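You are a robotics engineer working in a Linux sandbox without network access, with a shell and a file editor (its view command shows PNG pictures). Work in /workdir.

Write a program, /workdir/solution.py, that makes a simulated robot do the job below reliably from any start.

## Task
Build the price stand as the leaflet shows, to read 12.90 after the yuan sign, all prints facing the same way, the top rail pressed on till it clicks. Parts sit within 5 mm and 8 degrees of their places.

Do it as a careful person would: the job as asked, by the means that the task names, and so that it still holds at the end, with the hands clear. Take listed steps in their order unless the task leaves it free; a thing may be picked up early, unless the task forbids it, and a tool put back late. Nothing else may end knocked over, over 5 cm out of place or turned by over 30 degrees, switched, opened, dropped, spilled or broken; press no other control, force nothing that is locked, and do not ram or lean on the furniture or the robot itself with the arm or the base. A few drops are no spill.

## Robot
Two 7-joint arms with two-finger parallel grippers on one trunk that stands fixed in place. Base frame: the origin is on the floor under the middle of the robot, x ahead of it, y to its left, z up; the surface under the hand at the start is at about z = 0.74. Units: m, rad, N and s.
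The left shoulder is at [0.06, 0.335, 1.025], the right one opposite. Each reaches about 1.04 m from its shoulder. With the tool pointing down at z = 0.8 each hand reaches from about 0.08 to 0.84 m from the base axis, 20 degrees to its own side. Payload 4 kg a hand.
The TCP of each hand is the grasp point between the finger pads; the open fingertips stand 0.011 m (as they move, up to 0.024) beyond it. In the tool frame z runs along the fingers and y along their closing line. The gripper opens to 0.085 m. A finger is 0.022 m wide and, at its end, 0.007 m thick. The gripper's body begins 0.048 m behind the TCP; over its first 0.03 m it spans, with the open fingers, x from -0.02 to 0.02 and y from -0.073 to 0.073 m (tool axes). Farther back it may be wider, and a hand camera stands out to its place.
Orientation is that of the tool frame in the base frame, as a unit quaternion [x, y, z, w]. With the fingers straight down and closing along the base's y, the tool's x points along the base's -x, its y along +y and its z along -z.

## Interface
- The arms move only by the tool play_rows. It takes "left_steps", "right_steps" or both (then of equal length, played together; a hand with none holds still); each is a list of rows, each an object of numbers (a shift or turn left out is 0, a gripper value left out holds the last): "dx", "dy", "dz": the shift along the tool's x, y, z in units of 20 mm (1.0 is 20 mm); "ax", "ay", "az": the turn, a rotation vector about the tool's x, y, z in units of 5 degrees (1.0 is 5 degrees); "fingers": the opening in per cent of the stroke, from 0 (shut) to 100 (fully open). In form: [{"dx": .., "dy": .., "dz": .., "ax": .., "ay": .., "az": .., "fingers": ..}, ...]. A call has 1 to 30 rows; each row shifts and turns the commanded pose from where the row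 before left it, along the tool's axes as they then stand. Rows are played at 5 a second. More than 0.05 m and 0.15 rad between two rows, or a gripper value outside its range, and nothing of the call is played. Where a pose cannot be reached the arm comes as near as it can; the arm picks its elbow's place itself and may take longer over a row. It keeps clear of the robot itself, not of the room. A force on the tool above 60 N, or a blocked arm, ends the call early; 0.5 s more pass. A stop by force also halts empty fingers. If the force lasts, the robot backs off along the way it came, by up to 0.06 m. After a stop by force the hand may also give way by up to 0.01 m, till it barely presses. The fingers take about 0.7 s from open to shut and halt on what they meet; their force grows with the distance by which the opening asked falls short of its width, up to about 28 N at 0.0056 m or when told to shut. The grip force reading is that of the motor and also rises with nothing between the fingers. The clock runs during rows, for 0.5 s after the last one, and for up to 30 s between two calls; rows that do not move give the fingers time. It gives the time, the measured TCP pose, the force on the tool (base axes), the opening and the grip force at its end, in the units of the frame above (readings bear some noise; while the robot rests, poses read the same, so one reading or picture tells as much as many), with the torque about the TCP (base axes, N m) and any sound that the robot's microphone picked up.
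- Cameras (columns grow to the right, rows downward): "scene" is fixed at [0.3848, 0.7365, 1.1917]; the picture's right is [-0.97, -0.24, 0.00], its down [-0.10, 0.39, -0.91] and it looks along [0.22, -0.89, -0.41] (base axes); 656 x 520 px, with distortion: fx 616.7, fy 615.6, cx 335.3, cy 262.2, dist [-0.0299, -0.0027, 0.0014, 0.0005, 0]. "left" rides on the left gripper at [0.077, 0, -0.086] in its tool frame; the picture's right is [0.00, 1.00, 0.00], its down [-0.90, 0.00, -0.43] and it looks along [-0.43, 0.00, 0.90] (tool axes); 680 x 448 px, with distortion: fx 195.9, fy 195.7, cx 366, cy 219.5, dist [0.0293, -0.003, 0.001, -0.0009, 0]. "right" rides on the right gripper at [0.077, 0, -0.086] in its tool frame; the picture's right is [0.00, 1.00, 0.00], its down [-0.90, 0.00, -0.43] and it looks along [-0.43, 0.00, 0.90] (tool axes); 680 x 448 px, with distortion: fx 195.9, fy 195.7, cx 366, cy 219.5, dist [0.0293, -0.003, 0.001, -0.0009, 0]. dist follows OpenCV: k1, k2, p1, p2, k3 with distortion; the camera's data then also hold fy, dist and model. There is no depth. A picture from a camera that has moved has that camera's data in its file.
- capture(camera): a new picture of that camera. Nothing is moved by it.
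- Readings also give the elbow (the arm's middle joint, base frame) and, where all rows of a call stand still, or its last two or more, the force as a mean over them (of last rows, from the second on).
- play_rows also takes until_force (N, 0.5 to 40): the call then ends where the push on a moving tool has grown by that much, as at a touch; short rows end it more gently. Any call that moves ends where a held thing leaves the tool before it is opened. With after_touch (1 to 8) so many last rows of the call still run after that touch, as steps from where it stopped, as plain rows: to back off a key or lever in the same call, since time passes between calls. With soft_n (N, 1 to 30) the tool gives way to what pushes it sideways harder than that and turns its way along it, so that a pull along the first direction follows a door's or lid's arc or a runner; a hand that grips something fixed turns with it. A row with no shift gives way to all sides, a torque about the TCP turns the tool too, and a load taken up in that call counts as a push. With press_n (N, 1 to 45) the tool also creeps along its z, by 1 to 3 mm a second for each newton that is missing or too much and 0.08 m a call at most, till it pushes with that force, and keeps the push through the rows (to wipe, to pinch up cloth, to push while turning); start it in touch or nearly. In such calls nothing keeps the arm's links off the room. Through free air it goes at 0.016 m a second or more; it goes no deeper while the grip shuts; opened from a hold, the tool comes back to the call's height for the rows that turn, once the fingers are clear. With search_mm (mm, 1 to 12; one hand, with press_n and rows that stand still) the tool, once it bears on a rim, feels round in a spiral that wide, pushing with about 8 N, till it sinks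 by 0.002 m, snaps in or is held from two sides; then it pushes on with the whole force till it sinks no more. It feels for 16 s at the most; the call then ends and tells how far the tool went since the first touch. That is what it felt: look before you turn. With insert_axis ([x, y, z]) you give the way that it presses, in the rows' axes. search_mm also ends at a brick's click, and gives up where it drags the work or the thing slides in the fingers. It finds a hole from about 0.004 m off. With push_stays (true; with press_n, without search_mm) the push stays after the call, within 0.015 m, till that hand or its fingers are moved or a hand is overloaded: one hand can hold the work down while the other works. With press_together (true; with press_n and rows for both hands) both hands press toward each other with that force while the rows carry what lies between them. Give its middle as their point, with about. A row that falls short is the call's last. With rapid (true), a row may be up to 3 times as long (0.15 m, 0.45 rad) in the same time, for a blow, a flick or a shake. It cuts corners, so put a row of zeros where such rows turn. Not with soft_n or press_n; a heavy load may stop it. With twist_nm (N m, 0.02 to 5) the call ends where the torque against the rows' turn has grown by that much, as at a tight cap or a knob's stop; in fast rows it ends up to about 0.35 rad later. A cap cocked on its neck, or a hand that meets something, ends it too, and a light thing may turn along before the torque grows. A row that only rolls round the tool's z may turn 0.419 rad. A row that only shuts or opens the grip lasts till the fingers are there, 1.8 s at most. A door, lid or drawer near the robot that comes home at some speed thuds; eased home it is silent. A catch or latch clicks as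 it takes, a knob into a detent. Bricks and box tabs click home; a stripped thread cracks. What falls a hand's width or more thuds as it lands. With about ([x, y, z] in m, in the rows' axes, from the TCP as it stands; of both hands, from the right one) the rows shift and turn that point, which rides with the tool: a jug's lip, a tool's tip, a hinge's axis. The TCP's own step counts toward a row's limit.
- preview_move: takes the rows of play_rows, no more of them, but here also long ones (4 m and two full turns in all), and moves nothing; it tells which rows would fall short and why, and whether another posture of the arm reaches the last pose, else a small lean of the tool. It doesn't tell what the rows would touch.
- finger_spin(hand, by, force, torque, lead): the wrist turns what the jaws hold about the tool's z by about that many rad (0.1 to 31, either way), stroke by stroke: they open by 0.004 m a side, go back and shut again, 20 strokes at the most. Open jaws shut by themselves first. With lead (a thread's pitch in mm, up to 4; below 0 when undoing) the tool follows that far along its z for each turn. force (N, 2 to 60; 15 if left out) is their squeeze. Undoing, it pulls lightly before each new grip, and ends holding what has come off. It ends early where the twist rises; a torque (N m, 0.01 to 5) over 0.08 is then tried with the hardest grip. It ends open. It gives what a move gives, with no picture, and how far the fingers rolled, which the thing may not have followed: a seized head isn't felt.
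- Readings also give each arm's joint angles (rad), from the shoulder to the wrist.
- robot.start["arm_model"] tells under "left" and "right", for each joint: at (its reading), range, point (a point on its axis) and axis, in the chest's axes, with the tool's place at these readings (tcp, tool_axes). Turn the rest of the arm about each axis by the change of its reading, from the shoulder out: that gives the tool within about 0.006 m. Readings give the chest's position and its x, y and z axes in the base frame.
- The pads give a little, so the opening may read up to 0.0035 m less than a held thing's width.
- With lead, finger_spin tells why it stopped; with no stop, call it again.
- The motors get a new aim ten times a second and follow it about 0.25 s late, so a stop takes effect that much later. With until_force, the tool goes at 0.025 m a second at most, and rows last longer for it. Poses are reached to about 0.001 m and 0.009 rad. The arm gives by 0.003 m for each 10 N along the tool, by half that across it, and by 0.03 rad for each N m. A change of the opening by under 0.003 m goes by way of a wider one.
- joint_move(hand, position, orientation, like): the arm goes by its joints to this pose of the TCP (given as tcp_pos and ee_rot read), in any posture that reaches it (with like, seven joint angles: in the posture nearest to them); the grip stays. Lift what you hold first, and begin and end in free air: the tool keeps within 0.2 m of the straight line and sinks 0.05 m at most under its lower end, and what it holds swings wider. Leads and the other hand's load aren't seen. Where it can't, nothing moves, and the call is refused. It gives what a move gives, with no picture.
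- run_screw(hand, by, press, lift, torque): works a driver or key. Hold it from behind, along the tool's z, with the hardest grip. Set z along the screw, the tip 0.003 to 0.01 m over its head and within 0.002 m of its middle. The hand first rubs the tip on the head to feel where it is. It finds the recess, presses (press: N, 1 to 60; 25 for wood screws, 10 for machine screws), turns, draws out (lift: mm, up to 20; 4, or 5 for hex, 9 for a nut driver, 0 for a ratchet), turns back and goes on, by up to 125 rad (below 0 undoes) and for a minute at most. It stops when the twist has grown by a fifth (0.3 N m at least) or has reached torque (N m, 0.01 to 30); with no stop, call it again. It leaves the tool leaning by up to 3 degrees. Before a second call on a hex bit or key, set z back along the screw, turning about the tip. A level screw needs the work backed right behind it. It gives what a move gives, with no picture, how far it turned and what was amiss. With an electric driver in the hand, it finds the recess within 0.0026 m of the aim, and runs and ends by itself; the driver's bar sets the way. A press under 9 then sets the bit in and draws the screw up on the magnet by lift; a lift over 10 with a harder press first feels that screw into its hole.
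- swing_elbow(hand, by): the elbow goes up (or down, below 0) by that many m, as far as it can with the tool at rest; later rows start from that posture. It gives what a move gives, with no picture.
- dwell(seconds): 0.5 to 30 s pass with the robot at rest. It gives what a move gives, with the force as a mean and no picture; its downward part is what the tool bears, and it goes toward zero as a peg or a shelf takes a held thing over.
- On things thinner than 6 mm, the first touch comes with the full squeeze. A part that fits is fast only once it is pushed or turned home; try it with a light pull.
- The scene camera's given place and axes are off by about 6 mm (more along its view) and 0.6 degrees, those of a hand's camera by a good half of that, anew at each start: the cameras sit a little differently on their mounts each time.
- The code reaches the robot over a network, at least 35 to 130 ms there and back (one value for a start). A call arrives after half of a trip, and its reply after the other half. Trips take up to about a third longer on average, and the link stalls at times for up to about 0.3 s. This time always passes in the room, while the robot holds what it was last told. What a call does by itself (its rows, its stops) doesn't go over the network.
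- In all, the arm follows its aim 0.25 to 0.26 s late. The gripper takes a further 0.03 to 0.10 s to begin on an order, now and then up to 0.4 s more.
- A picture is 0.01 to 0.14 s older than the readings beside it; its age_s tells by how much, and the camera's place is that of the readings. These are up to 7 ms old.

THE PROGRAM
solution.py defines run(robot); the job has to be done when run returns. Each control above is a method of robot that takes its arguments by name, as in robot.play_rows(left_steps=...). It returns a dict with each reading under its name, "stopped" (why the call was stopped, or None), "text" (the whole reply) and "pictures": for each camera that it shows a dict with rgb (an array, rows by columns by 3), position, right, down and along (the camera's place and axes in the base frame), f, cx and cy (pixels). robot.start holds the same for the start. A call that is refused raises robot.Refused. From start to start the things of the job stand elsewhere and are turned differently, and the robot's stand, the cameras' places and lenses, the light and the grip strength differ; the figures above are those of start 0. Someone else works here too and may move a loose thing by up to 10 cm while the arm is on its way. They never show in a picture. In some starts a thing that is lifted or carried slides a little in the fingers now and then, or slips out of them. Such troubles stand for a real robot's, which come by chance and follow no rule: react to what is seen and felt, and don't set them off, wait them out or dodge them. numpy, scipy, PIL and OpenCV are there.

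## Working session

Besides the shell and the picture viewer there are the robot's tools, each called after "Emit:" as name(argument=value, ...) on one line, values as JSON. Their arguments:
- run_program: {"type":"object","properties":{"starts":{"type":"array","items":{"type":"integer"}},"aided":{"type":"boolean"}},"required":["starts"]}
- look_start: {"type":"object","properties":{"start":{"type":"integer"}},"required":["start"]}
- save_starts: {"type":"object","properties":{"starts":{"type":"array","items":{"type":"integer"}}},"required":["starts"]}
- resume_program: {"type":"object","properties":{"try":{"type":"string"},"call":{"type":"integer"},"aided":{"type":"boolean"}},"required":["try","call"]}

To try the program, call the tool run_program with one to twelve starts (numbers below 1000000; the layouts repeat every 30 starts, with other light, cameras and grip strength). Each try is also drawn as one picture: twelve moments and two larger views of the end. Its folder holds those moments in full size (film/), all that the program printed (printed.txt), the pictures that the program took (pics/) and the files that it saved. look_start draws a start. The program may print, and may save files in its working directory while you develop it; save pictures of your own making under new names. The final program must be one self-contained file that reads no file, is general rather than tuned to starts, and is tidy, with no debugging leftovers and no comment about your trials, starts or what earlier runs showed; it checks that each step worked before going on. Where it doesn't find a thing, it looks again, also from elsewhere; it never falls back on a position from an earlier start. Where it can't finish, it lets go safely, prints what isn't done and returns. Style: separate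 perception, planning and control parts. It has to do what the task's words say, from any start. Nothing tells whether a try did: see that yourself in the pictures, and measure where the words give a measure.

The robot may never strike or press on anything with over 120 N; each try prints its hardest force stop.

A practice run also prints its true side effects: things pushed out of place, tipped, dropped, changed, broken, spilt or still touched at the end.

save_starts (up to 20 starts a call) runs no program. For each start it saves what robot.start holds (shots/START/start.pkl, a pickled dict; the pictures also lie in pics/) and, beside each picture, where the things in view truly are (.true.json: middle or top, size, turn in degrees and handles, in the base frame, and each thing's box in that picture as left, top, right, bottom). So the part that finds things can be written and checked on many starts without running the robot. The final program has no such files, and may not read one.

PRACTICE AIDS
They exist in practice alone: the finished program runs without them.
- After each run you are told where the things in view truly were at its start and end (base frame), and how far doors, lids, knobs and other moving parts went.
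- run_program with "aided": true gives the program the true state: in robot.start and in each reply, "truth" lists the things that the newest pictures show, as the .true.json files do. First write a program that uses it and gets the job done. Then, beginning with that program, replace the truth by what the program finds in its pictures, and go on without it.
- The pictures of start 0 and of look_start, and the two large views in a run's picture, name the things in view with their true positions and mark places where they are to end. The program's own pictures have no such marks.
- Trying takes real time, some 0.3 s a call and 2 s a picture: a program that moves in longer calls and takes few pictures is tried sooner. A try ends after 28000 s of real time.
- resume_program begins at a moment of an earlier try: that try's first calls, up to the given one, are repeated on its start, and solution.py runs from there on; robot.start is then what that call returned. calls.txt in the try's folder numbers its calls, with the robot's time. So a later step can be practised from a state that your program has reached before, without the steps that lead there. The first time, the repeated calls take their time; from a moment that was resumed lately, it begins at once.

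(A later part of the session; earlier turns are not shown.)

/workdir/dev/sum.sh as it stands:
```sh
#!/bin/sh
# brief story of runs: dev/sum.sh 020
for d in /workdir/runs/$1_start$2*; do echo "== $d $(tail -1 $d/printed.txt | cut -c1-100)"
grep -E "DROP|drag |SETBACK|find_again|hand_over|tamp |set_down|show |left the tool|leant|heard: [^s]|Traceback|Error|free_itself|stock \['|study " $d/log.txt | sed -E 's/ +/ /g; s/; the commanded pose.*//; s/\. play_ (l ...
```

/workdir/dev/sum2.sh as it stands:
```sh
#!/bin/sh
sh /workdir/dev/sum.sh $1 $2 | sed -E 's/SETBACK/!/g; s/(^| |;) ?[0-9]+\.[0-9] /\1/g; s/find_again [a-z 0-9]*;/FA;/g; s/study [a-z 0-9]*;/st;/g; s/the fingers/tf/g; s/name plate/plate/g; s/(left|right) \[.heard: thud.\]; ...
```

```bash
cd /workdir && sh dev/sum2.sh 033 "" 900 | cut -c1-260 | head -80
```

```text
== 033_start459 The price stand is built.

== 033_start460 The price stand is built.
st;tamp cassette;tamp cassette;tamp cassette;tamp cassette;tamp cassette;tamp cassette;tamp cassette;tamp cassette;FA;right  the held thing left the tool;st;
== 033_start461 The price stand is built.
st;
== 033_start462 The price stand is built.
st;
== 033_start463 The price stand is built.
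st;left  the held thing left the tool;!fell;FA;st;!fell;FA;right  the held thing left the tool;st;
== 033_start464 The price stand is built.
st;FA;right  the held thing left the tool;st;
== 033_start465 The price stand is built.
st;
== 033_start467 The price stand is built.
st;
== 033_start468 The price stand is built.
st;
== 033_start469 The price stand is built.
st;
```

```bash
cd /workdir && diff -r src /tmp/src_033 && echo same; cat dev/build.sh; wc -l src/*
```

```text
same
#!/bin/sh
# dev/build.sh [final] [extra files]
cd /workdir
if [ "$1" = final ]; then cat src/[1-6]_*.py > solution.py; else cat src/[1-6]_*.py dev/hooks.py "$@" > solution.py; fi
python3 -m py_compile solution.py && rm -rf __pycache__
   210 src/1_geometry.py
   329 src/2_parts.py
   813 src/3_perception.py
   530 src/4_planning.py
   261 src/5_control.py
   469 src/6_job.py
  2612 total
```

```bash
cd /workdir && cut -c1-200 runs/033_start460/log.txt | grep -n -i -E "cassette|FA|left the tool" | head -70; cat runs/033_start460/printed.txt | head -20
```

```text
1:   6.3  survey  False
14:  43.7  way round cassette [6, 7, 8, 9] (741.5 261.8 746.8|0.6 0.2 -89.9) lead 2.9 sup 0.90
21:  43.7      cassette (741.2 261.1 747.0|0.6 -0.0 -90.0) 0.88 
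85: 176.7  do_step  cassette
86: 176.7    take_hold  cassette
89: 184.1      confirm cassette [28] sup 0.87 moved (0.4 -0.7 0.0|-0.4 -0.0 -0.1) 
90: 184.1      close_on left cassette grasp(left w4 o24 (0.0 5.2 70.3|180.0 0.0 180.0))
98: 198.2      load cassette [29, 30] sup 0.84 slid (-0.2 0.2 1.2|-0.3 -0.0 -0.1)  off seat (-0.6 -1.6 54.6|-0.4 -0.0 0.1)
102: 207.3      load cassette [31, 32] sup 0.84 slid (0.2 -0.3 -0.1|-0.0 -0.1 0.2)  off seat (0.4 0.9 34.0|-0.4 -0.1 0.2)
106: 208.7      load cassette [33, 34] sup 0.84 slid (0.2 -0.0 0.1|0.0 0.0 -0.0)  off seat (0.4 -0.7 33.5|0.1 0.1 -0.2)
110: 210.1      load cassette [35, 36] sup 0.83 slid (0.1 0.1 -0.1|-0.2 -0.0 -0.1)  off seat (0.1 0.0 34.4|-0.2 0.1 -0.4)
113: 218.9      check_seat cassette [37, 38] sup 0.87 off seat (-0.2 -1.2 4.0|-0.7 -0.2 0.3) high 
114: 218.9    tamp  cassette
120: 235.1      check_seat cassette [39, 40] sup 0.91 off seat (-0.2 -1.4 4.2|-1.2 -0.3 -0.1) high 
121: 235.1    tamp  cassette
127: 245.8      check_seat cassette [41, 42] sup 0.89 off seat (-0.1 -1.6 4.2|-1.2 -0.3 -0.0) high 
128: 245.8    take_hold  cassette
131: 257.3      confirm cassette [43] sup 0.82 moved (0.4 2.1 0.0|0.3 -0.0 -0.4) 
132: 257.3      close_on right cassette grasp(right w4 o24 (0.0 5.2 70.3|180.0 0.0 180.0))
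140: 266.1      load cassette [44, 45] sup 0.84 slid (-0.4 0.7 -0.8|0.2 -0.6 -0.6)  off seat (1.6 -1.3 53.0|0.5 -0.8 -1.0)
144: 273.8      load cassette [46, 47] sup 0.84 slid (0.3 0.4 0.0|0.3 0.0 -0.1)  off seat (0.0 0.5 34.5|0.5 0.2 -0.1)
147: 282.6      check_seat cassette [48, 49] sup 0.80 off seat (-0.1 -2.1 4.1|-0.6 -0.2 0.6) high 
148: 282.6    tamp  cassette
155: 301.2      check_seat cassette [50, 51] sup 0.83 off seat (0.1 -3.2 3.6|-1.5 -0.5 1.3) high 
156: 301.2    tamp  cassette
162: 313.1      check_seat cassette [52, 53] sup 0.82 off seat (0.2 -3.4 3.6|-1.6 -0.5 0.3) high 
163: 313.1    take_hold  cassette
166: 319.1      confirm cassette [54] sup 0.71 moved (0.7 0.5 0.1|0.3 0.0 -0.7) 
167: 319.1      close_on right cassette grasp(right w4 o24 (0.0 5.2 70.3|180.0 0.0 180.0))
175: 327.0      load cassette [55, 56] sup 0.85 slid (-0.4 0.7 0.5|-0.1 0.2 -0.5)  off seat (-0.1 0.1 54.4|-0.2 0.1 -0.3)
179: 334.7      load cassette [57, 58] sup 0.84 slid (-0.1 0.1 0.1|0.0 0.2 0.2)  off seat (-0.3 0.1 33.7|-0.1 0.3 0.0)
182: 343.6      check_seat cassette [59, 60] sup 0.81 off seat (0.5 -1.6 4.1|-0.5 -0.2 0.1) high 
183: 343.6    tamp  cassette
190: 362.2      check_seat cassette [61, 62] sup 0.83 off seat (0.1 -3.2 3.7|-1.3 -0.5 0.7) high 
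191: 362.2    tamp  cassette
197: 375.0      check_seat cassette [63, 64] sup 0.83 off seat (0.1 -3.6 3.6|-1.5 -0.5 0.7) high 
198: 375.0    take_hold  cassette
201: 380.9      confirm cassette [65] sup 0.78 moved (0.6 1.5 0.0|0.5 0.0 -0.7) 
202: 380.9      close_on right cassette grasp(right w4 o24 (0.0 5.2 70.3|180.0 0.0 180.0))
210: 388.4      load cassette [66, 67] sup 0.84 slid (-0.6 0.6 1.7|-0.3 0.8 -0.5)  off seat (-0.8 0.4 55.1|-0.3 0.6 -0.7)
214: 395.1      load cassette [68, 69] sup 0.84 slid (0.1 0.1 -0.9|0.1 -0.1 -0.0)  off seat (0.4 -0.5 32.9|0.1 -0.3 0.2)
217: 404.1      check_seat cassette [70, 71] sup 0.81 off seat (-0.3 -2.0 3.9|-0.0 -0.4 0.1) high 
218: 404.1    tamp  cassette
225: 420.5      check_seat cassette [72, 73] sup 0.82 off seat (-0.5 -4.0 3.4|-1.2 -0.6 -0.5) out 
226: 420.5    take_hold  cassette
229: 426.8      confirm cassette [74] sup 0.77 moved (0.2 2.0 0.1|0.7 0.0 -0.6) 
230: 426.8      close_on right cassette grasp(right w4 o24 (0.0 5.2 70.3|180.0 0.0 180.0))
238: 434.6      load cassette [75, 76] sup 0.84 slid (0.2 0.6 1.1|-0.1 0.0 -0.5)  off seat (1.3 -0.4 54.4|-0.2 -0.4 -0.7)
242: 442.6      load cassette [77, 78] sup 0.84 slid (-0.1 0.1 -0.1|0.1 0.1 0.0)  off seat (0.4 -0.1 32.8|-0.2 0.2 -0.2)
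245: 451.9      check_seat cassette [79, 80] sup 0.81 off seat (0.0 -2.5 3.9|-0.2 -0.3 -0.0) high 
246: 451.9    tamp  cassette
253: 471.3      check_seat cassette [81, 82] sup 0.84 off seat (-0.0 -3.8 3.3|-1.0 -0.6 0.5) home 
266: 498.6      confirm cassette [84, 85] sup 0.86 moved (0.0 0.2 0.6|0.5 0.2 -1.2) 
270: 505.1      confirm cassette [86, 87] sup 0.87 moved (-0.2 0.1 -0.1|0.3 -0.1 -0.2) 
274: 510.6      confirm cassette [88, 89] sup 0.88 moved (0.0 0.2 -0.1|0.3 0.0 -0.1) 
288: 535.9      . play_ right {} [ 700.9 -139.7  844.3] 0.0002 [0.3, 0.3, 0.9]  ['stopped in row 1 (right hand): the held thing left the tool; the commanded pose is now the measured one']
289: 535.9      go FAILED right (556.9 -172.1 907.9|180.0 0.0 90.0) at (700.9 -139.7 844.3|179.8 -0.2 90.5) [0.168, 1.077, -0.363, 0.78, 0.328, 1.323, 1.15]
310: 592.1      confirm cassette [100, 101] sup 0.78 moved (-0.1 0.2 -0.1|-0.3 -0.6 -0.0) 
314: 601.1      confirm cassette [102, 103] sup 0.77 moved (0.1 0.1 0.3|0.2 -0.1 -0.2) 
318: 604.7      confirm cassette [104, 105] sup 0.77 moved (0.1 0.0 0.2|0.1 -0.1 -0.1) 
334: 629.4      confirm cassette [109, 110] sup 0.76 moved (-0.3 0.2 -0.1|-0.2 -0.3 -0.3) 
338: 638.1      confirm cassette [111, 112] sup 0.78 moved (-0.1 -0.0 -0.0|0.1 -0.1 -0.1) 
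342: 639.4      confirm cassette [113, 114] sup 0.78 moved (0.0 0.0 0.1|-0.1 0.0 0.1) 
358: 663.4      confirm cassette [118, 119] sup 0.81 moved (-0.3 -0.0 0.1|0.0 -0.0 0.0) 
362: 672.0      confirm cassette [120, 121] sup 0.78 moved (-0.1 0.3 -0.0|0.2 0.0 0.0) 
378: 697.6      confirm cassette [125, 126] sup 0.73 moved (0.4 -0.2 0.2|0.1 0.5 0.1) 
382: 703.0      confirm cassette [127, 128] sup 0.79 moved (-0.0 0.1 -0.0|-0.1 0.0 -0.1) 
401: 754.4      confirm cassette [132, 133] sup 0.82 moved (0.4 0.0 0.2|0.4 0.6 0.5) 
405: 760.5      confirm cassette [134, 135] sup 0.87 moved (-0.1 0.3 -0.1|0.4 0.3 0.0) 
409: 766.0      confirm cassette [136, 137] sup 0.87 moved (0.0 0.2 -0.1|0.2 0.1 0.0) 
The price stand is built.
```

```bash
cd /workdir && cat src/6_job.py
```

```text
# ======================================================================================
# The job
# ======================================================================================

STEPS = ("foot", *SEATS)
PRICE_TILES = [name for name in STEPS if name in TILES]
MOST_SETBACKS = 4  # after so many, a held part is put down and gripped afresh


class Scout:
    """Takes the cameras to where they are needed, and keeps the scene true to what they see."""

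    def __init__(self, rig):
        self.rig, self.scene, self.arms = rig, rig.scene, rig.arms
        self.posts = dict.fromkeys(SIDE, (EYE, None))  # from where a hand last watched which seat

    def survey(self, second_round):
        """Views of the whole table by both hands, as far as they can get to their poses."""
        views = []
        for side, arm in self.arms.items():
            arm.other.park()
            for pose in survey_poses(side, second_round):
                with suppress(Setback):
                    if not arm.hand.load and arm.go(pose, STROKE):
                        views += self.rig.look(arm)
        return views

    def look_round(self, target, distance, count, but=()):
        """Views of a point from several sides, by the nearer hand as far as it can."""
        free = [arm for arm in self.arms.values() if not arm.hand.load]
        free.sort(key=lambda arm: norm(arm.pose[:3, 3] - target) - 2 * SIDE[arm.side] * target[1])
        views = []
        for arm in [arm for arm in free for _ in range(count)]:
            merit = fresh_angle(views, target)
            with suppress(Setback):
                poses = viewpoints(self.scene, arm.hand, target, distance, merit, but)
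                arm.go_first(poses, opening=0)
                views += self.rig.look(arm)
            if len(views) == count:
                break
        return views

    def find_everything(self):
        scene, views = self.scene, self.survey(False)
        for attempt in range(3):
            missing = take_stock(scene, views)
            for arm in self.arms.values():
                arm.update()
            if not missing:
                return
            views += self.survey(True) if attempt == 0 else []
            for name in [name for name in missing if name in scene.poses][:3]:
                views += self.look_round(scene.middle(name), 0.2, 2, but=[name])
        raise Setback(f"not found: {', '.join(missing)}")

    def find_again(self, name):
        """Looks for a part that fell or was moved: near its last place, then everywhere."""
        scene, kind, last = self.scene, KINDS[name], self.scene.lost[name]
        for arm in self.arms.values():
            if arm.hand.load:
                arm.park()
        near = np.r_[carry(last, kind.body.middle)[:2], TABLE + 0.03]
        area = np.repeat(near[:2], 2) + [-0.3, 0.3, -0.3, 0.3]
        usual = [last] + ([scene.seat(name)] if is_in_turn(scene, name) else [])
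        usual += [scene.fixtures[f"holder of {name}"][1]] if name in HOLDERS else []
        views, tried = [], []
        for attempt in range(3):
            views += self.survey(attempt == 2) if attempt else self.look_round(near, 0.27, 3)
            found = locate(scene, views, name, usual, TABLE_AREA if attempt else area)
            for pose, share in found[:2]:
                middle = carry(pose, kind.body.middle)
                if share > FAINT and all(norm(middle - other) > 0.01 for other in tried):
                    tried.append(middle)
                    if self.study(name, pose):
                        return
        raise Setback(f"the {name} isn't to be seen")

    def find_lost(self):
        for name in sorted(self.scene.lost, key=list(KINDS).index):
            self.find_again(name)

    def study(self, name, rough):
        """Looks closely at where a part seems to be. Says whether it is there."""
        scene, kind = self.scene, KINDS[name]
        before = (scene.lost | scene.poses)[name]
        scene.move(name, rough)
        middle = scene.middle(name)
        views = self.look_round(middle, 0.14 + 0.7 * kind.body.radius, 3, but=[name])
        scene.forget(name)
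        area = np.repeat(middle[:2], 2) + [-0.08, 0.08, -0.08, 0.08]
        for pose, _ in locate(scene, views, name, [rough], area)[:1]:
            if (same := unmoved(scene, views, name, pose)) is not None:
                pose, lead, plausible = same, np.inf, True
            else:
                pose, lead = right_way_round(scene, views, name, pose, before, kind.trust)
                plausible = not is_one_sided(scene, views, name, pose)
            if plausible and support(scene, views, name, pose) > 0.5:
                scene.move(name, pose)
                scene.leads[name] = lead
                return True
        scene.move(name, before)
        scene.forget(name)
        return False

    def confirm(self, views, name, loose, anew=False):
        """Refits a part at rest; if it has moved, it counts as lost."""
        scene, before = self.scene, self.scene.poses[name]
        guess = slid(scene, views, name, before) if anew else before
        pose, share = best_fit(scene, views, name, [guess], loose)
        distance, angle = gap(pose, before)
        if share < SURE and name in scene.seated[1:] and not is_gone(scene, views, name, before):
            return
        least = FAINT if KINDS[name].look == "light" else SURE
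        if share < least or distance > 5 * MM or angle > 6:
            scene.forget(name)
            raise Setback(f"the {name} isn't where it was")
        scene.move(name, pose)

    def check_seat(self, views, name):
        """Finds where a part has come to rest that was left in its seat."""
        scene = self.scene
        seat = scene.nearest_seat(name, scene.poses[name])
        guesses = [scene.poses[name], *leanings(name, seat)]
        pose, share = best_fit(scene, views, name, guesses, SEATED)
        if share < SURE and not is_gone(scene, views, name, pose):
            views = self.look_round(scene.middle(name), 0.2, 2, but=[name])
            pose, share = best_fit(scene, views, name, guesses, SEATED)
        if share < SURE:
            scene.forget(name)
            raise Setback(f"the {name} isn't to be seen in its seat")
        scene.move(name, pose)

    def inspect(self):
        """Looks round the finished stand. Gives the parts that are seen not to be in place."""
        scene, amiss = self.scene, []
        views = self.look_round(scene.middle("cassette"), 0.25, 3, but=KINDS)
        for name in STEPS:
            loose = resting_slack(name, EYE) if name == "foot" else SEATED
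            guesses = leanings(name, scene.poses[name])
            scene.move(name, best_fit(scene, views, name, guesses, loose)[0])
            gone = is_gone(scene, views, name, scene.poses[name])
            if gone or (name in SEATS and scene.seating(name) == "out"):
                amiss.append(name)
        return amiss

    def watch_seat(self, arm, name):
        """Puts a hand where its camera sees a part's seat while the other works on it."""
        scene, (post, watched) = self.scene, self.posts[arm.side]
        in_view = name == watched or share_in_picture(arm.pose, seat_span(scene, name)) == 1
        if not in_view or gap(arm.pose, scene.poses["foot"] @ post)[0] > 0.015:
            arm.go_first(watch_posts(scene, arm.hand, name), opening=0)
            self.posts[arm.side] = inv(scene.poses["foot"]) @ arm.pose, name

    def show(self, arm):
        """Shows the held part's hidden face to the other camera, to see which way up it is."""
        scene, hand, name = self.scene, arm.hand, arm.hand.load
        arm.go_first(showings(scene, hand))
        middle, facing = scene.middle(name), 8 * arm.pose[:3, 2]
        poses = viewpoints(scene, arm.other.hand, middle, 0.19, lambda ways: ways @ facing, [name])
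        arm.other.go_first(poses, opening=0)
        views = self.rig.look(arm, arm.other)
        measure_load(scene, views, hand)
        pose, trust = scene.poses[name], KINDS[name].trust + scene.leads[name]
        pose, scene.leads[name] = right_way_round(scene, views, name, pose, pose, trust)
        hand.grip = replace(hand.grip, pose=inv(pose) @ arm.pose)
        arm.update()
        arm.other.park()


class Builder:
    """Goes through the leaflet's steps."""

    def __init__(self, robot):
        self.scene = Scene()
        self.rig = Rig(robot, self.scene)
        self.scout = Scout(self.rig)
        self.arms = self.rig.arms
        self.tamps = dict.fromkeys(SEATS, 0)
        self.misses = {name: [] for name in KINDS}  # tool poses at which a grip has failed
        self.dragged = {name: [] for name in KINDS}  # directions in which a part was drawn
        self.pulls = 0

    # ---- Handling ----

    def holder_of(self, name):
        return next((arm for arm in self.arms.values() if arm.hand.load == name), None)

    def is_latched(self, name):
        return name == "top rail" and self.rig.heard_click

    def is_unlatched(self, name):
        return name == "top rail" and not self.rig.heard_click

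    def take_hold(self, name, extra=lambda tool: 0.0):
        """Grips a part at rest, if it can be in another way than those that have failed. Gives
        the arm that holds it and the grasp."""
        scene, misses = self.scene, self.misses[name]

        def doubt(tool):
            return extra(tool) + sum(norm(tool - miss) < 0.5 for miss in misses)

        for number, grasp in zip(range(8), grasps(scene, name, doubt)):
            arm, tool = self.arms[grasp.side], grasp.tool(scene.poses[name])
            seats = is_in_turn(scene, name) and seat_options(scene, arm.side, name, grasp.grip)
            if seats and number == 0:
                self.scout.watch_seat(arm.other, name)
            else:
                arm.other.park()
            if arm.go_past(tool @ shift(z=-grasp.approach), grasp.opening):
                break
        else:
            misses.append(EYE)
            scene.forget(name)
            raise Setback(f"there is no free grip on the {name}")
        try:
            loose = 0.3 * resting_slack(name, scene.poses[name])
            self.scout.confirm(self.rig.look(arm), name, loose, anew=True)
            arm.close_on(name, grasp)
        except Setback:
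            misses.append(tool)
            scene.forget(name)
            raise
        misses.clear()
        return arm, grasp

    def pick_up(self, name):
        arm, grasp = self.take_hold(name)
        if grasp.approach > 1.2 * APPROACH:
            arm.back_off(grasp.approach, step=0.008)
        else:
            arm.lift(30 * MM)
        return arm

    def drag(self, name):
        """Draws a part that can't be gripped into the open. Says whether there was a way."""
        scene = self.scene
        for side, tool, way, back in itertools.islice(drags(scene, name, self.dragged[name]), 6):
            arm = self.arms[side]
            arm.other.park()
            if arm.go_past(tool @ shift(z=-back), opening=0):
                self.misses[name].clear()
                self.dragged[name].append(unit(way))
                scene.move(name, shift(*way) @ scene.poses[name])
                scene.forget(name)
                if not arm.follow([tool @ shift(z=-15 * MM)], until_force=3):
                    arm.follow([tool @ shift(z=5 * MM)], step=0.002, until_force=2)
                    arm.wipe(4, way)
                arm.back_off(back)
                return True
        return False

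    def set_down(self, arm, zones):
        """Puts the held part on the open table."""
        name, stands = arm.hand.load, can_stand(self.scene, arm.hand.load)
        arm.other.park()
        places = free_places(self.scene, arm.hand, zones)
        tool = arm.go_first(places, lambda tool: shift(z=2 * HOVER) @ tool)
        arm.follow([shift(z=-4 * MM) @ tool], step=0.002, until_force=3)
        arm.let_go()
        if not stands:
            self.scene.forget(name)

    def hand_over(self, giver):
        """Passes a part held by its edges to the other hand, which takes it by the top."""
        scene, name, taker = self.scene, giver.hand.load, giver.other
        taker.park()
        if not scene.is_oriented(name):
            self.scout.show(giver)
        _, grasp = giver.go_first(meetings(scene, giver.hand), lambda meeting: meeting[0])
        waits = [grasp.tool(scene.poses[name]) @ shift(z=-back) for back in (0.08, 0.1, 0.12)]
        if not any(taker.go(wait, grasp.opening) for wait in waits):
            raise Setback("the hands can't meet", taker)
        measure_load(scene, self.rig.look(giver, taker), giver.hand)
        taker.follow([grasp.tool(scene.poses[name]) @ shift(z=-APPROACH)], step=0.015)
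        measure_load(scene, self.rig.look(giver, taker), giver.hand)
        taker.close_on(name, grasp)
        giver.let_go(8 * MM)
        giver.back_off(30 * MM)
        giver.park()

    def line_up(self, arm):
        """Brings the held part just over its seat, by both cameras. Gives the seat's turn."""
        scene, hand, name = self.scene, arm.hand, arm.hand.load
        twins = [twin for _, twin in seat_options(scene, arm.side, name, hand.grip)]
        twin = arm.go_first(twins, lambda twin: over_seat(scene, hand, twin, HOVER))
        self.scout.watch_seat(arm.other, name)
        for attempt in range(4):
            views = self.rig.look(arm, arm.other)
            self.scout.confirm(views, "foot", slack(2, 2, 0.5, 0.05, 0.05, 1), anew=attempt == 0)
            if SEATS[name][0] != "foot":
                self.scout.confirm(views, SEATS[name][0], slack(0.5, 0.5, 0.5, 0.5, 0.3, 1))
            if measure_load(scene, views, hand, anew=attempt == 0) < FAINT:
                hand.setbacks = MOST_SETBACKS
                raise Setback(f"the {name} doesn't sit in the fingers as it did")
            goal = over_seat(scene, hand, twin, 5 * MM)
            error, angle = (arm.pose - goal)[:3, 3], gap(arm.pose, goal)[1]
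            if angle > 7 or norm(error[:2]) > 15 * MM:
                raise Setback(f"the {name} has shifted in the fingers")
            if norm(error[:2]) < 0.8 * MM and abs(error[2]) < 3 * MM and angle < 1:
                break
            arm.settle(goal)
        return twin

    def insert(self, arm):
        """Pushes the held part into its seat and lets go of it."""
        scene, hand, name = self.scene, arm.hand, arm.hand.load
        kind, twin = KINDS[name], self.line_up(arm)
        mouth = over_seat(scene, hand, twin, 0)
        if arm.follow([shift(z=-5 * MM) @ mouth], step=0.002, until_force=4):
            arm.press(5, 6, soft_n=2)
        if arm.pose[2, 3] > mouth[2, 3] - 3 * MM or self.is_unlatched(name):
            arm.press(kind.push, 5, search_mm=4)
        arm.press(kind.push, int(8 + 300 * kind.depth), soft_n=2)
        amiss = ("out", "high") if name == "top rail" else ("out",)
        if scene.seating(name) in amiss or self.is_unlatched(name):
            measure_load(scene, self.rig.look(arm, arm.other), hand)
        strayed = norm((arm.pose - mouth)[:2, 3]) > 6 * MM
        if (strayed or scene.seating(name) in amiss) and not self.is_latched(name):
            arm.ease_off()
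            arm.lift(max(mouth[2, 3] - arm.pose[2, 3], 0) + 15 * MM)
            raise Setback(f"the {name} didn't go in")
        arm.let_go()
        self.scout.check_seat(self.rig.look(arm, arm.other), name)

    def tamp(self, name):
        """Presses a part that stands in its seat home with the shut fingertips."""
        scene, kind = self.scene, KINDS[name]
        self.tamps[name] += 1
        side, tool = tamping_pose(scene, name)
        arm = self.arms[side]
        self.scout.watch_seat(arm.other, name)
        arm.go_first([shift(z=0.02) @ tool], opening=0)
        arm.settle(shift(z=4 * MM) @ tool)
        arm.follow([shift(z=-3 * MM) @ tool], step=0.002, until_force=3)
        arm.press(kind.push * (1 + self.tamps[name] / 4), 15, soft_n=2)
        arm.ease_off()
        arm.back_off(APPROACH)
        self.scout.check_seat(self.rig.look(arm, arm.other), name)

    # ---- Steps ----

    def place_foot(self):
        """Works toward a free foot where both hands can build on it. Says whether it is so."""
        scene = self.scene
        way = pull_to_site(scene) if self.pulls < 3 and "pole" not in scene.seated else np.zeros(3)
        zones = building_zones(scene.poses["foot"], way)
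        arm = self.holder_of("top rail")
        early = "cassette" not in scene.seated
        if early and (arm or room([scene.body("top rail")], zones) < 5 * MM):
            self.set_down(arm or self.pick_up("top rail"), zones)
        elif way.any():
            arm, _ = self.take_hold("foot", lambda tool: -2 * abs(tool[:3, 1] @ unit(way)))
            self.pulls += 1
            centred = np.array([np.clip(way[0], -abs(way[1]), abs(way[1])), way[1], 0])
            foot, stops = scene.poses["foot"], [shift(*step) @ arm.pose for step in (centred, way)]
            arm.follow(stops, step=0.005, until_force=28)
            arm.let_go(20 * MM)
            drawn, scene.poses["foot"] = stood("foot", scene.poses["foot"]), foot
            if not self.scout.study("foot", drawn):
                raise Setback("the foot isn't where it was drawn to")
        else:
            return True
        return False

    def fit_part(self, name):
        """Takes a part one stage nearer to its seat. Says whether it is seated."""
        scene, arm = self.scene, self.holder_of(name)
        if arm is None:
            state = scene.seating(name)
            proud = state == "high" or (state == "home" and self.is_unlatched(name))
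            if proud and self.tamps[name] < 2:
                self.tamp(name)
                return False
            if state == "home" or self.is_latched(name):
                return True
            if is_upright(scene.poses[name]) and not scene.is_oriented(name):
                if not self.scout.study(name, scene.poses[name]):
                    raise Setback(f"the {name} isn't where it was")
            awkward = len(self.misses[name]) > 2 or not any(grasps(scene, name))
            if awkward and self.drag(name):
                return False
            arm, self.tamps[name] = self.pick_up(name), 0
        hopeful = arm.hand.setbacks < MOST_SETBACKS
        if hopeful and seat_options(scene, arm.side, name, arm.hand.grip):
            self.insert(arm)
        elif hopeful and not can_stand(scene, name) and any(meetings(scene, arm.hand)):
            self.hand_over(arm)
        else:
            self.set_down(arm, building_zones(scene.poses["foot"], np.zeros(3)))
        return False

    def do_step(self, name):
        """Works on one of the leaflet's steps until it is done."""
        scene, reasons = self.scene, ["too many tries"]
        for _ in range(24):
            try:
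                self.scout.find_lost()
                if self.place_foot() and (name == "foot" or self.fit_part(name)):
                    scene.seated.append(name)
                    scene.move(name, scene.poses[name])
                    return
            except Setback as setback:
                self.recover(setback)
                reasons.append(str(setback))
                if reasons[-5:] == 5 * reasons[-1:]:
                    break
        raise Setback(f"{name}: {reasons[-1]}")

    def recover(self, setback):
        """Lets things come to rest after a setback, and frees an arm that is stuck."""
        for hand in self.scene.hands.values():
            hand.setbacks += 1
        with suppress(Setback):
            self.rig.call("dwell", seconds=1)
            if setback.stuck:
                setback.stuck.free_itself()

    def set_price(self):
        """Puts the tiles in. One that is out of reach waits till the others have made room."""
        for name in PRICE_TILES:
            try:
                self.do_step(name)
            except Setback:
                if self.holder_of(name):
                    raise
                self.scout.find_lost()
        for name in [name for name in PRICE_TILES if name not in self.scene.seated]:
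            self.misses[name].clear()
            self.do_step(name)

    def build(self):
        for arm in self.arms.values():
            arm.home()
        self.scout.find_everything()
        for name in ("foot", "name plate", "pole", "cassette"):
            self.do_step(name)
        self.set_price()
        self.rig.heard_click = False
        for name in ("top rail", "star"):
            self.do_step(name)
        for name in self.scout.inspect():
            self.scene.seated.remove(name)
            if name not in CARDS:
                raise Setback(f"the {name} has left its seat")
            self.scene.forget(name)
            self.do_step(name)
        if not self.is_latched("top rail"):
            raise Setback("the top rail wasn't heard to click")

    def stand_down(self):
        """Puts down what is still held and takes the hands away."""
        for arm in self.arms.values():
            with suppress(Setback):
                if arm.hand.load:
                    self.set_down(arm, [])
            with suppress(Setback):
                arm.park()


def run(robot):
    builder = Builder(robot)
    try:
        builder.build()
        print("The price stand is built.")
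    except Setback as setback:
        left = [name for name in STEPS if name not in builder.scene.seated]
        print(f"Stopped ({setback}). Not done: {', '.join(left) or 'the last check'}.")
    finally:
        builder.stand_down()
```

```bash
cd /workdir && cut -c1-220 runs/033_start460/log.txt | sed -n 1,128p
```

```text
   6.3  survey  False
  10.1    go left [500. 200. 950.   8. -29.  15.] j67 [39. 92.] ey 0.3168
  11.8    go left [630. 170. 950.   5. -19.  15.] j67 [ 56. 117.] ey 0.3248
  15.3    go left [600. 120. 950.   0.  -0.  90.] j67 [76. 59.] ey 0.2784
  18.9    go left [520. 200. 950.  -0. -10. 180.] j67 [ 50. -20.] ey 0.2826
  23.7    go left [470.  80. 950. -25.   0.  90.] j67 [47. 73.] ey 0.3665
  26.4    go left [ 360.  370. 1000.    0.   -0.   90.] j67 [65. 95.] ey 0.3514
  30.0    go right [ 500. -200.  950.   -8.  -29.  -15.] j67 [39. 92.] ey -0.3237
  31.7    go right [ 630. -170.  950.   -5.  -19.  -15.] j67 [ 55. 117.] ey -0.3256
  35.2    go right [ 600. -120.  950.   -0.   -0.  -90.] j67 [76. 60.] ey -0.2822
  38.9    go right [ 520. -200.  950.    0.  -10. -180.] j67 [ 50. -20.] ey -0.2869
  43.7    go right [470. -80. 950.  25.   0. -90.] j67 [47. 73.] ey -0.3646
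  43.7  way round foot [6, 7, 8, 9] (542.7 -26.7 739.4|-0.1 -0.0 -176.0) lead 21.5 sup 0.82
  43.7  way round cassette [6, 7, 8, 9] (741.5 261.8 746.8|0.6 0.2 -89.9) lead 2.9 sup 0.90
  43.7  way round star [6, 7, 8, 9] (700.7 -244.4 746.5|-1.5 0.2 -90.1) lead 5.0 sup 0.78
  43.7  way round top rail [6, 7, 8, 9] (729.5 39.0 740.6|0.2 -0.4 126.3) lead inf sup 0.83
  43.7  way round name plate [6, 7, 8, 9] (556.2 291.4 746.4|1.7 -0.0 -90.1) lead 0.6 sup 0.64
  43.7  way round pole [6, 7, 8, 9] (554.5 171.8 746.7|-0.1 -0.2 -179.0) lead inf sup 0.59
  43.7  stock [] (0.6 1.4 0.6|0.0 -0.0 -0.1) (3.4 3.8 -5.3|-0.1 0.0 -0.3) (-0.7 -1.4 1.6|-0.0 -0.0 0.1) (2.8 0.1 3.2|-0.1 0.1 0.0)
  43.7      foot (542.6 -26.6 739.9|-0.0 0.0 -175.9) 0.81 
  43.7      cassette (741.2 261.1 747.0|0.6 -0.0 -90.0) 0.88 
  43.7      tile yuan (550.1 -258.4 745.9|0.0 0.0 -89.9) 0.77 
  43.7      tile 0 (625.4 -138.8 745.9|0.2 0.0 -89.4) 0.80 
  43.7      tile 1 (700.3 -139.0 745.2|0.2 0.1 -89.4) 0.75 
  43.7      tile 2 (625.5 -199.1 745.9|0.4 -0.0 -89.5) 0.78 
  43.7      tile 5 (549.9 -198.9 746.0|-0.2 0.0 -90.0) 0.79 
  43.7      tile 7 (625.2 -259.1 745.8|0.1 -0.0 -89.5) 0.73 
  43.7      tile 9 (550.1 -138.7 746.1|-0.1 0.0 -90.2) 0.85 
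  43.7      star (700.7 -244.4 746.4|-1.3 0.1 -90.1) 0.84 
  43.7      top rail (729.2 39.0 740.8|0.2 -0.3 126.3) 0.88 
  43.7      name plate (555.3 291.2 746.0|0.2 -0.0 -90.0) 0.81 
  43.7      pole (554.8 171.0 746.3|0.5 -0.0 -178.6) 0.68 
  43.7  do_step  foot
  43.7    take_hold  foot 
  80.2      go right [543. -39. 827.   0.  -0.  94.] j67 [  58. -100.] ey -0.11
  80.2      confirm foot [10] sup 0.90 moved (1.5 -0.9 0.2|0.0 0.0 0.1) 
  80.2      close_on right foot grasp(right w28 o48 (0.0 12.0 46.6|180.0 0.0 90.0))
  82.1        . play_ right {'until_force': 8} [542.2 -37.9 816.9] 0.0485 [0.4, 0.6, 0.8]  []
  84.2        . play_ right {'until_force': 5} [542.4 -38.3 786.9] 0.0482 [-0.2, -1.4, 1.0]  []
  85.5        . play_ right {} [542.5 -37.6 787.7] 0.0283 [1.4, 0.4, 1.3]  []
  91.2    . play_ right {'until_force': 28} [452.7  18.  786.8] 0.0283 [11.6, -1.6, -0.2]  []
  93.8    study  foot (452.5 29.8 740.0|0.0 0.0 -176.5)
  95.8      go right [569.  70. 861.   0.  -0.  90.] j67 [  76. -116.] ey -0.0711
  98.4      go right [336.  70. 861.   0.  -0.  90.] j67 [  53. -127.] ey -0.0849
  98.4      NO WAY right [394. 157. 833.  -8. -13. 180.]
 104.2      go left [ 700.  380. 1240.   15.  -42.   20.] j67 [ 59. 142.] ey 0.379
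 107.8      go right [394. 157. 833.  -8. -13. 180.] j67 [ 59. -65.] ey -0.0267
 107.8  do_step  name plate
 107.8    take_hold  name plate
 115.9      go right [ 548. -130.  910.   30.   -0.   30.] j67 [  63. -123.] ey -0.247
 125.8      go left [555. 291. 826.  -0.  -0. -90.] j67 [ 47. -84.] ey 0.2696
 125.8      confirm name plate [14] sup 0.88 moved (-1.9 0.2 0.0|-0.0 -0.0 -0.2) 
 125.8      close_on left name plate grasp(left w4 o24 (0.0 0.0 39.3|180.0 0.0 180.0))
 127.0        . play_ left {'until_force': 8} [556.1 293.  815.6] 0.0245 [0.4, 0.0, 0.4]  []
 129.9        . play_ left {'until_force': 5} [554.5 292.2 784.4] 0.0245 [0.7, 0.3, -0.4]  []
 131.1        . play_ left {} [555.1 292.3 784.3] 0.0038 [0.1, -0.7, 0.5]  []
 132.5    insert  left
 136.6      go left [ 447.   66.  829.   -0.   -1. -177.] j67 [ 43. -45.] ey 0.2147
 136.6      confirm foot [15, 16] sup 0.65 moved (-1.6 -2.3 1.7|-0.0 -0.0 -0.0) 
 136.6      load name plate [15, 16] sup 0.79 slid (2.7 -0.0 1.8|-0.4 -0.1 0.1)  off seat (5.5 1.9 32.8|-0.3 0.3 -0.1)
 140.8      . play_ left {'until_force': 8} [452.1  68.4 809.1] 0.0038 [-0.9, -0.3, 0.3]  []
 141.8      confirm foot [17, 18] sup 0.68 moved (-0.4 -0.3 -0.2|-0.0 -0.0 -0.1) 
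 141.8      load name plate [17, 18] sup 0.78 slid (-0.5 0.0 -0.8|-0.1 -0.1 0.1)  off seat (-0.1 -0.3 12.1|-0.3 0.1 0.1)
 143.9      . play_ left {'until_force': 4} [451.4  68.8 799.9] 0.0038 [-0.2, 1.2, 0.6]  []
 146.5      . play_ left {'press_n': 5.0} [452.   68.7 796. ] 0.0038 [0.9, 0.2, 4.0]  []
 149.2      check_seat name plate [19, 20] sup 0.74 off seat (0.0 -1.0 -0.5|-2.5 -0.4 -0.1) home 
 149.2  do_step  pole
 149.2    take_hold  pole
 153.7      go left [ 555.  172.  861.   -0.    0. -179.] j67 [ 55. -24.] ey 0.2808
 153.7      confirm pole [21] sup 0.48 moved (-0.0 0.2 -0.0|-0.1 0.0 -0.1) 
 153.7      close_on left pole grasp(left w16 o36 (0.0 0.0 74.1|180.0 0.0 0.0))
 154.9        . play_ left {'until_force': 8} [554.7 171.6 850.1] 0.0359 [0.3, -0.1, 0.3]  []
 157.9        . play_ left {'until_force': 5} [555.1 170.3 819.7] 0.0359 [-0.5, -0.2, 1.1]  []
 159.1        . play_ left {} [555.1 170.7 819.9] 0.016 [0.3, 0.6, 0.7]  []
 160.6    insert  left
 163.3      go left [ 452.   15.  892.   -0.   -1. -177.] j67 [ 56. -48.] ey 0.1985
 163.3      confirm foot [22, 23] sup 0.67 moved (0.1 0.6 0.4|0.0 -0.0 0.0) 
 163.3      load pole [22, 23] sup 0.64 slid (-0.5 0.0 -2.2|-0.0 0.1 0.1)  off seat (-0.6 1.2 55.6|0.0 -0.0 0.4)
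 167.5      . play_ left {'until_force': 8} [452.9  14.2 875.6] 0.016 [-0.1, -0.5, -0.7]  []
 167.5      confirm foot [24, 25] sup 0.72 moved (0.2 -0.0 -0.2|0.0 -0.0 0.1) 
 167.5      load pole [24, 25] sup 0.58 slid (0.3 0.0 0.6|0.0 0.0 0.0)  off seat (0.3 -0.3 40.8|0.1 0.1 -0.2)
 169.8      . play_ left {'until_force': 4} [452.2  14.3 863.4] 0.016 [0.5, -0.6, -0.6]  []
 174.0      . play_ left {'press_n': 10.0} [453.3  13.5 832.1] 0.016 [-0.5, -0.3, 10.0]  []
 176.7      check_seat pole [26, 27] sup 0.79 off seat (-0.2 -0.8 -3.6|0.1 0.1 0.3) home 
 176.7  do_step  cassette
 176.7    take_hold  cassette
 179.3      go right [ 485. -163.  855.   42.   -0.   -0.] j67 [  64. -123.] ey -0.2911
 184.1      go left [745. 261. 858.  -0.  -1. -90.] j67 [ 81. -91.] ey 0.2756
 184.1      confirm cassette [28] sup 0.87 moved (0.4 -0.7 0.0|-0.4 -0.0 -0.1) 
 184.1      close_on left cassette grasp(left w4 o24 (0.0 5.2 70.3|180.0 0.0 180.0))
 185.4        . play_ left {'until_force': 8} [745.8 260.3 848.2] 0.0241 [-0.6, -0.7, 0.6]  []
 191.5        . play_ left {'until_force': 5} [745.  260.2 817.5] 0.0241 [-0.8, -0.3, -0.3]  []
 192.5        . play_ left {} [745.  260.2 817.7] 0.0036 [-0.4, -0.6, 0.3]  []
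 193.9    insert  left
 198.2      go left [ 451.    8.  937.    0.   -0. -176.] j67 [ 64. -46.] ey 0.2055
 198.2      confirm foot [29, 30] sup 0.60 moved (-0.1 0.6 -0.1|0.0 -0.0 0.0) 
 198.2      confirm pole [29, 30] sup 0.45 moved (-0.2 -0.2 0.0|0.2 -0.1 0.1) 
 198.2      load cassette [29, 30] sup 0.84 slid (-0.2 0.2 1.2|-0.3 -0.0 -0.1)  off seat (-0.6 -1.6 54.6|-0.4 -0.0 0.1)
 203.2      . play_ left {'until_force': 8} [451.6   8.5 916.5] 0.0036 [-0.5, 0.3, -1.3]  []
 207.3      confirm foot [31, 32] sup 0.64 moved (-0.1 -0.5 -0.2|0.0 -0.0 -0.1) 
 207.3      confirm pole [31, 32] sup 0.40 moved (-0.0 0.0 -0.0|-0.0 -0.0 -0.0) 
 207.3      load cassette [31, 32] sup 0.84 slid (0.2 -0.3 -0.1|-0.0 -0.1 0.2)  off seat (0.4 0.9 34.0|-0.4 -0.1 0.2)
 208.7      . play_ left {'until_force': 8} [451.9  10.  915. ] 0.0036 [-0.8, 0.5, -1.1]  []
 208.7      confirm foot [33, 34] sup 0.66 moved (0.1 0.2 -0.2|0.0 -0.0 -0.0) 
 208.7      confirm pole [33, 34] sup 0.45 moved (-0.0 0.0 -0.0|-0.0 -0.0 -0.0) 
 208.7      load cassette [33, 34] sup 0.84 slid (0.2 -0.0 0.1|0.0 0.0 -0.0)  off seat (0.4 -0.7 33.5|0.1 0.1 -0.2)
 210.1      . play_ left {'until_force': 8} [452.3   9.1 916. ] 0.0036 [0.2, 0.3, -0.7]  []
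 210.1      confirm foot [35, 36] sup 0.64 moved (0.1 0.4 -0.1|0.0 -0.0 0.0) 
 210.1      confirm pole [35, 36] sup 0.44 moved (0.0 -0.0 -0.0|0.0 0.0 -0.0) 
 210.1      load cassette [35, 36] sup 0.83 slid (0.1 0.1 -0.1|-0.2 -0.0 -0.1)  off seat (0.1 0.0 34.4|-0.2 0.1 -0.4)
 212.4      . play_ left {'until_force': 4} [452.2   9.6 904.2] 0.0036 [0.7, 0.4, 0.4]  []
 216.3      . play_ left {'press_n': 10.0} [453.    9.  885.9] 0.0036 [0.3, 0.2, 8.9]  []
 218.9      check_seat cassette [37, 38] sup 0.87 off seat (-0.2 -1.2 4.0|-0.7 -0.2 0.3) high 
 218.9    tamp  cassette
 221.5      go left [ 453.   14.  959.   -0.    0. -176.] j67 [ 68. -46.] ey 0.2134
 222.8      . play_ left {'until_force': 8} [454.   13.2 942.6] 0.0 [-0.1, -0.1, -0.9]  []
 228.4      . play_ left {'until_force': 3} [453.8  15.2 935.3] 0.0 [-0.2, 0.0, 1.0]  []
 232.1      . play_ left {'press_n': 12.5} [455.2  14.5 911.8] 0.0 [-0.4, 0.7, 13.3]  []
 233.9      . play_ left {'press_n': 2} [453.7  15.4 912.3] 0.0 [0.5, 0.5, 0.8]  []
 235.1      check_seat cassette [39, 40] sup 0.91 off seat (-0.2 -1.4 4.2|-1.2 -0.3 -0.1) high 
 235.1    tamp  cassette
 236.4      go left [ 453.   14.  959.   -0.    0. -176.] j67 [ 68. -46.] ey 0.2116
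 237.7      . play_ left {'until_force': 8} [453.1  13.6 943.4] 0.0 [-0.6, 0.1, -0.7]  []
 239.1      . play_ left {'until_force': 3} [453.2  14.6 936. ] 0.0 [0.2, -0.1, 0.9]  []
 242.8      . play_ left {'press_n': 15.0} [455.1  14.3 911.8] 0.0 [-0.9, 1.9, 15.3]  []
 244.6      . play_ left {'press_n': 2} [453.5  15.  912.3] 0.0 [-0.4, 0.9, 2.6]  []
 245.8      check_seat cassette [41, 42] sup 0.89 off seat (-0.1 -1.6 4.2|-1.2 -0.3 -0.0) high 
 245.8    take_hold  cassette
```

```bash
cd /workdir && grep -n "def seating" -A32 src/*.py | cut -c1-140; grep -n "def seat(" -B1 -A24 src/*.py | cut -c1-140; ls runs/033_start460
```

```text
src/3_perception.py:105:    def seating(self, name):
src/3_perception.py-106-        """Whether a part is "home" in its seat, stands "high" in it, or is "out" of it."""
src/3_perception.py-107-        pose = self.aligned(name, self.poses[name])
src/3_perception.py-108-        error = carry(inv(self.seat(name)), pose[:3, 3])
src/3_perception.py-109-        if norm(error[:2]) > 4 * MM or gap(self.seat(name), pose)[1] > 8 or error[2] < -5 * MM:
src/3_perception.py-110-            return "out"
src/3_perception.py-111-        tilt = abs(pose[2, 0] - self.seat(name)[2, 0]) * KINDS[name].body.high[0]
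src/3_perception.py-112-        if error[2] < 3.5 * MM and error[2] + tilt < 4.5 * MM:
src/3_perception.py-113-            return "home"
src/3_perception.py-114-        return "high" if error[2] < KINDS[name].depth * 2 / 3 else "out"
src/3_perception.py-115-
src/3_perception.py-116-    def aligned(self, name, pose):
src/3_perception.py-117-        """The same place of a part, in the axes that are most like those of its seat."""
src/3_perception.py-118-        return pose @ inv(self.nearest_seat(name, pose)) @ self.seat(name)
src/3_perception.py-119-
src/3_perception.py-120-    def move(self, name, pose):
src/3_perception.py-121-        """Sets a part's pose; what is seated on it goes along."""
src/3_perception.py-122-        before = self.lost.pop(name) if name in self.lost else self.poses[name]
src/3_perception.py-123-        if name in self.seated and name in SEATS:
src/3_perception.py-124-            pose, before = self.aligned(name, pose), self.aligned(name, before)
src/3_perception.py-125-        self.poses[name] = pose
src/3_perception.py-126-        for other in self.seated:
src/3_perception.py-127-            if other in SEATS and SEATS[other][0] == name and other in self.poses:
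src/3_perception.py-128-                self.move(other, pose @ inv(before) @ self.poses[other])
src/3_perception.py-129-
src/3_perception.py-130-    def forget(self, name):
src/3_perception.py-131-        """Notes that a part is no longer where it was."""
src/3_perception.py-132-        if name in self.poses:
src/3_perception.py-133-            self.lost[name] = self.poses.pop(name)
src/3_perception.py-134-
src/3_perception.py-135-
src/3_perception.py-136-class Relief:
src/3_perception.py-137-    """The heights of all that stands on the table, widened by a margin."""
src/3_perception.py-94-
src/3_perception.py:95:    def seat(self, name):
src/3_perception.py-96-        """Where a part is to end."""
src/3_perception.py-97-        taker, place = SEATS[name]
src/3_perception.py-98-        return (self.lost | self.poses)[taker] @ place
src/3_perception.py-99-
src/3_perception.py-100-    def nearest_seat(self, name, pose):
src/3_perception.py-101-        """A part's seat, turned as near to a pose as the part's shape allows."""
src/3_perception.py-102-        seats = [self.seat(name) @ twin for twin in KINDS[name].twins]
src/3_perception.py-103-        return min(seats, key=lambda seat: gap(seat, pose)[1])
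src/3_perception.py-104-
src/3_perception.py-105-    def seating(self, name):
src/3_perception.py-106-        """Whether a part is "home" in its seat, stands "high" in it, or is "out" of it."""
src/3_perception.py-107-        pose = self.aligned(name, self.poses[name])
src/3_perception.py-108-        error = carry(inv(self.seat(name)), pose[:3, 3])
src/3_perception.py-109-        if norm(error[:2]) > 4 * MM or gap(self.seat(name), pose)[1] > 8 or error[2] < -5 * MM:
src/3_perception.py-110-            return "out"
src/3_perception.py-111-        tilt = abs(pose[2, 0] - self.seat(name)[2, 0]) * KINDS[name].body.high[0]
src/3_perception.py-112-        if error[2] < 3.5 * MM and error[2] + tilt < 4.5 * MM:
src/3_perception.py-113-            return "home"
src/3_perception.py-114-        return "high" if error[2] < KINDS[name].depth * 2 / 3 else "out"
src/3_perception.py-115-
src/3_perception.py-116-    def aligned(self, name, pose):
src/3_perception.py-117-        """The same place of a part, in the axes that are most like those of its seat."""
src/3_perception.py-118-        return pose @ inv(self.nearest_seat(name, pose)) @ self.seat(name)
src/3_perception.py-119-
calls.txt
film
film.png
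log.txt
pics
printed.txt
shots.pkl
solution.py
```

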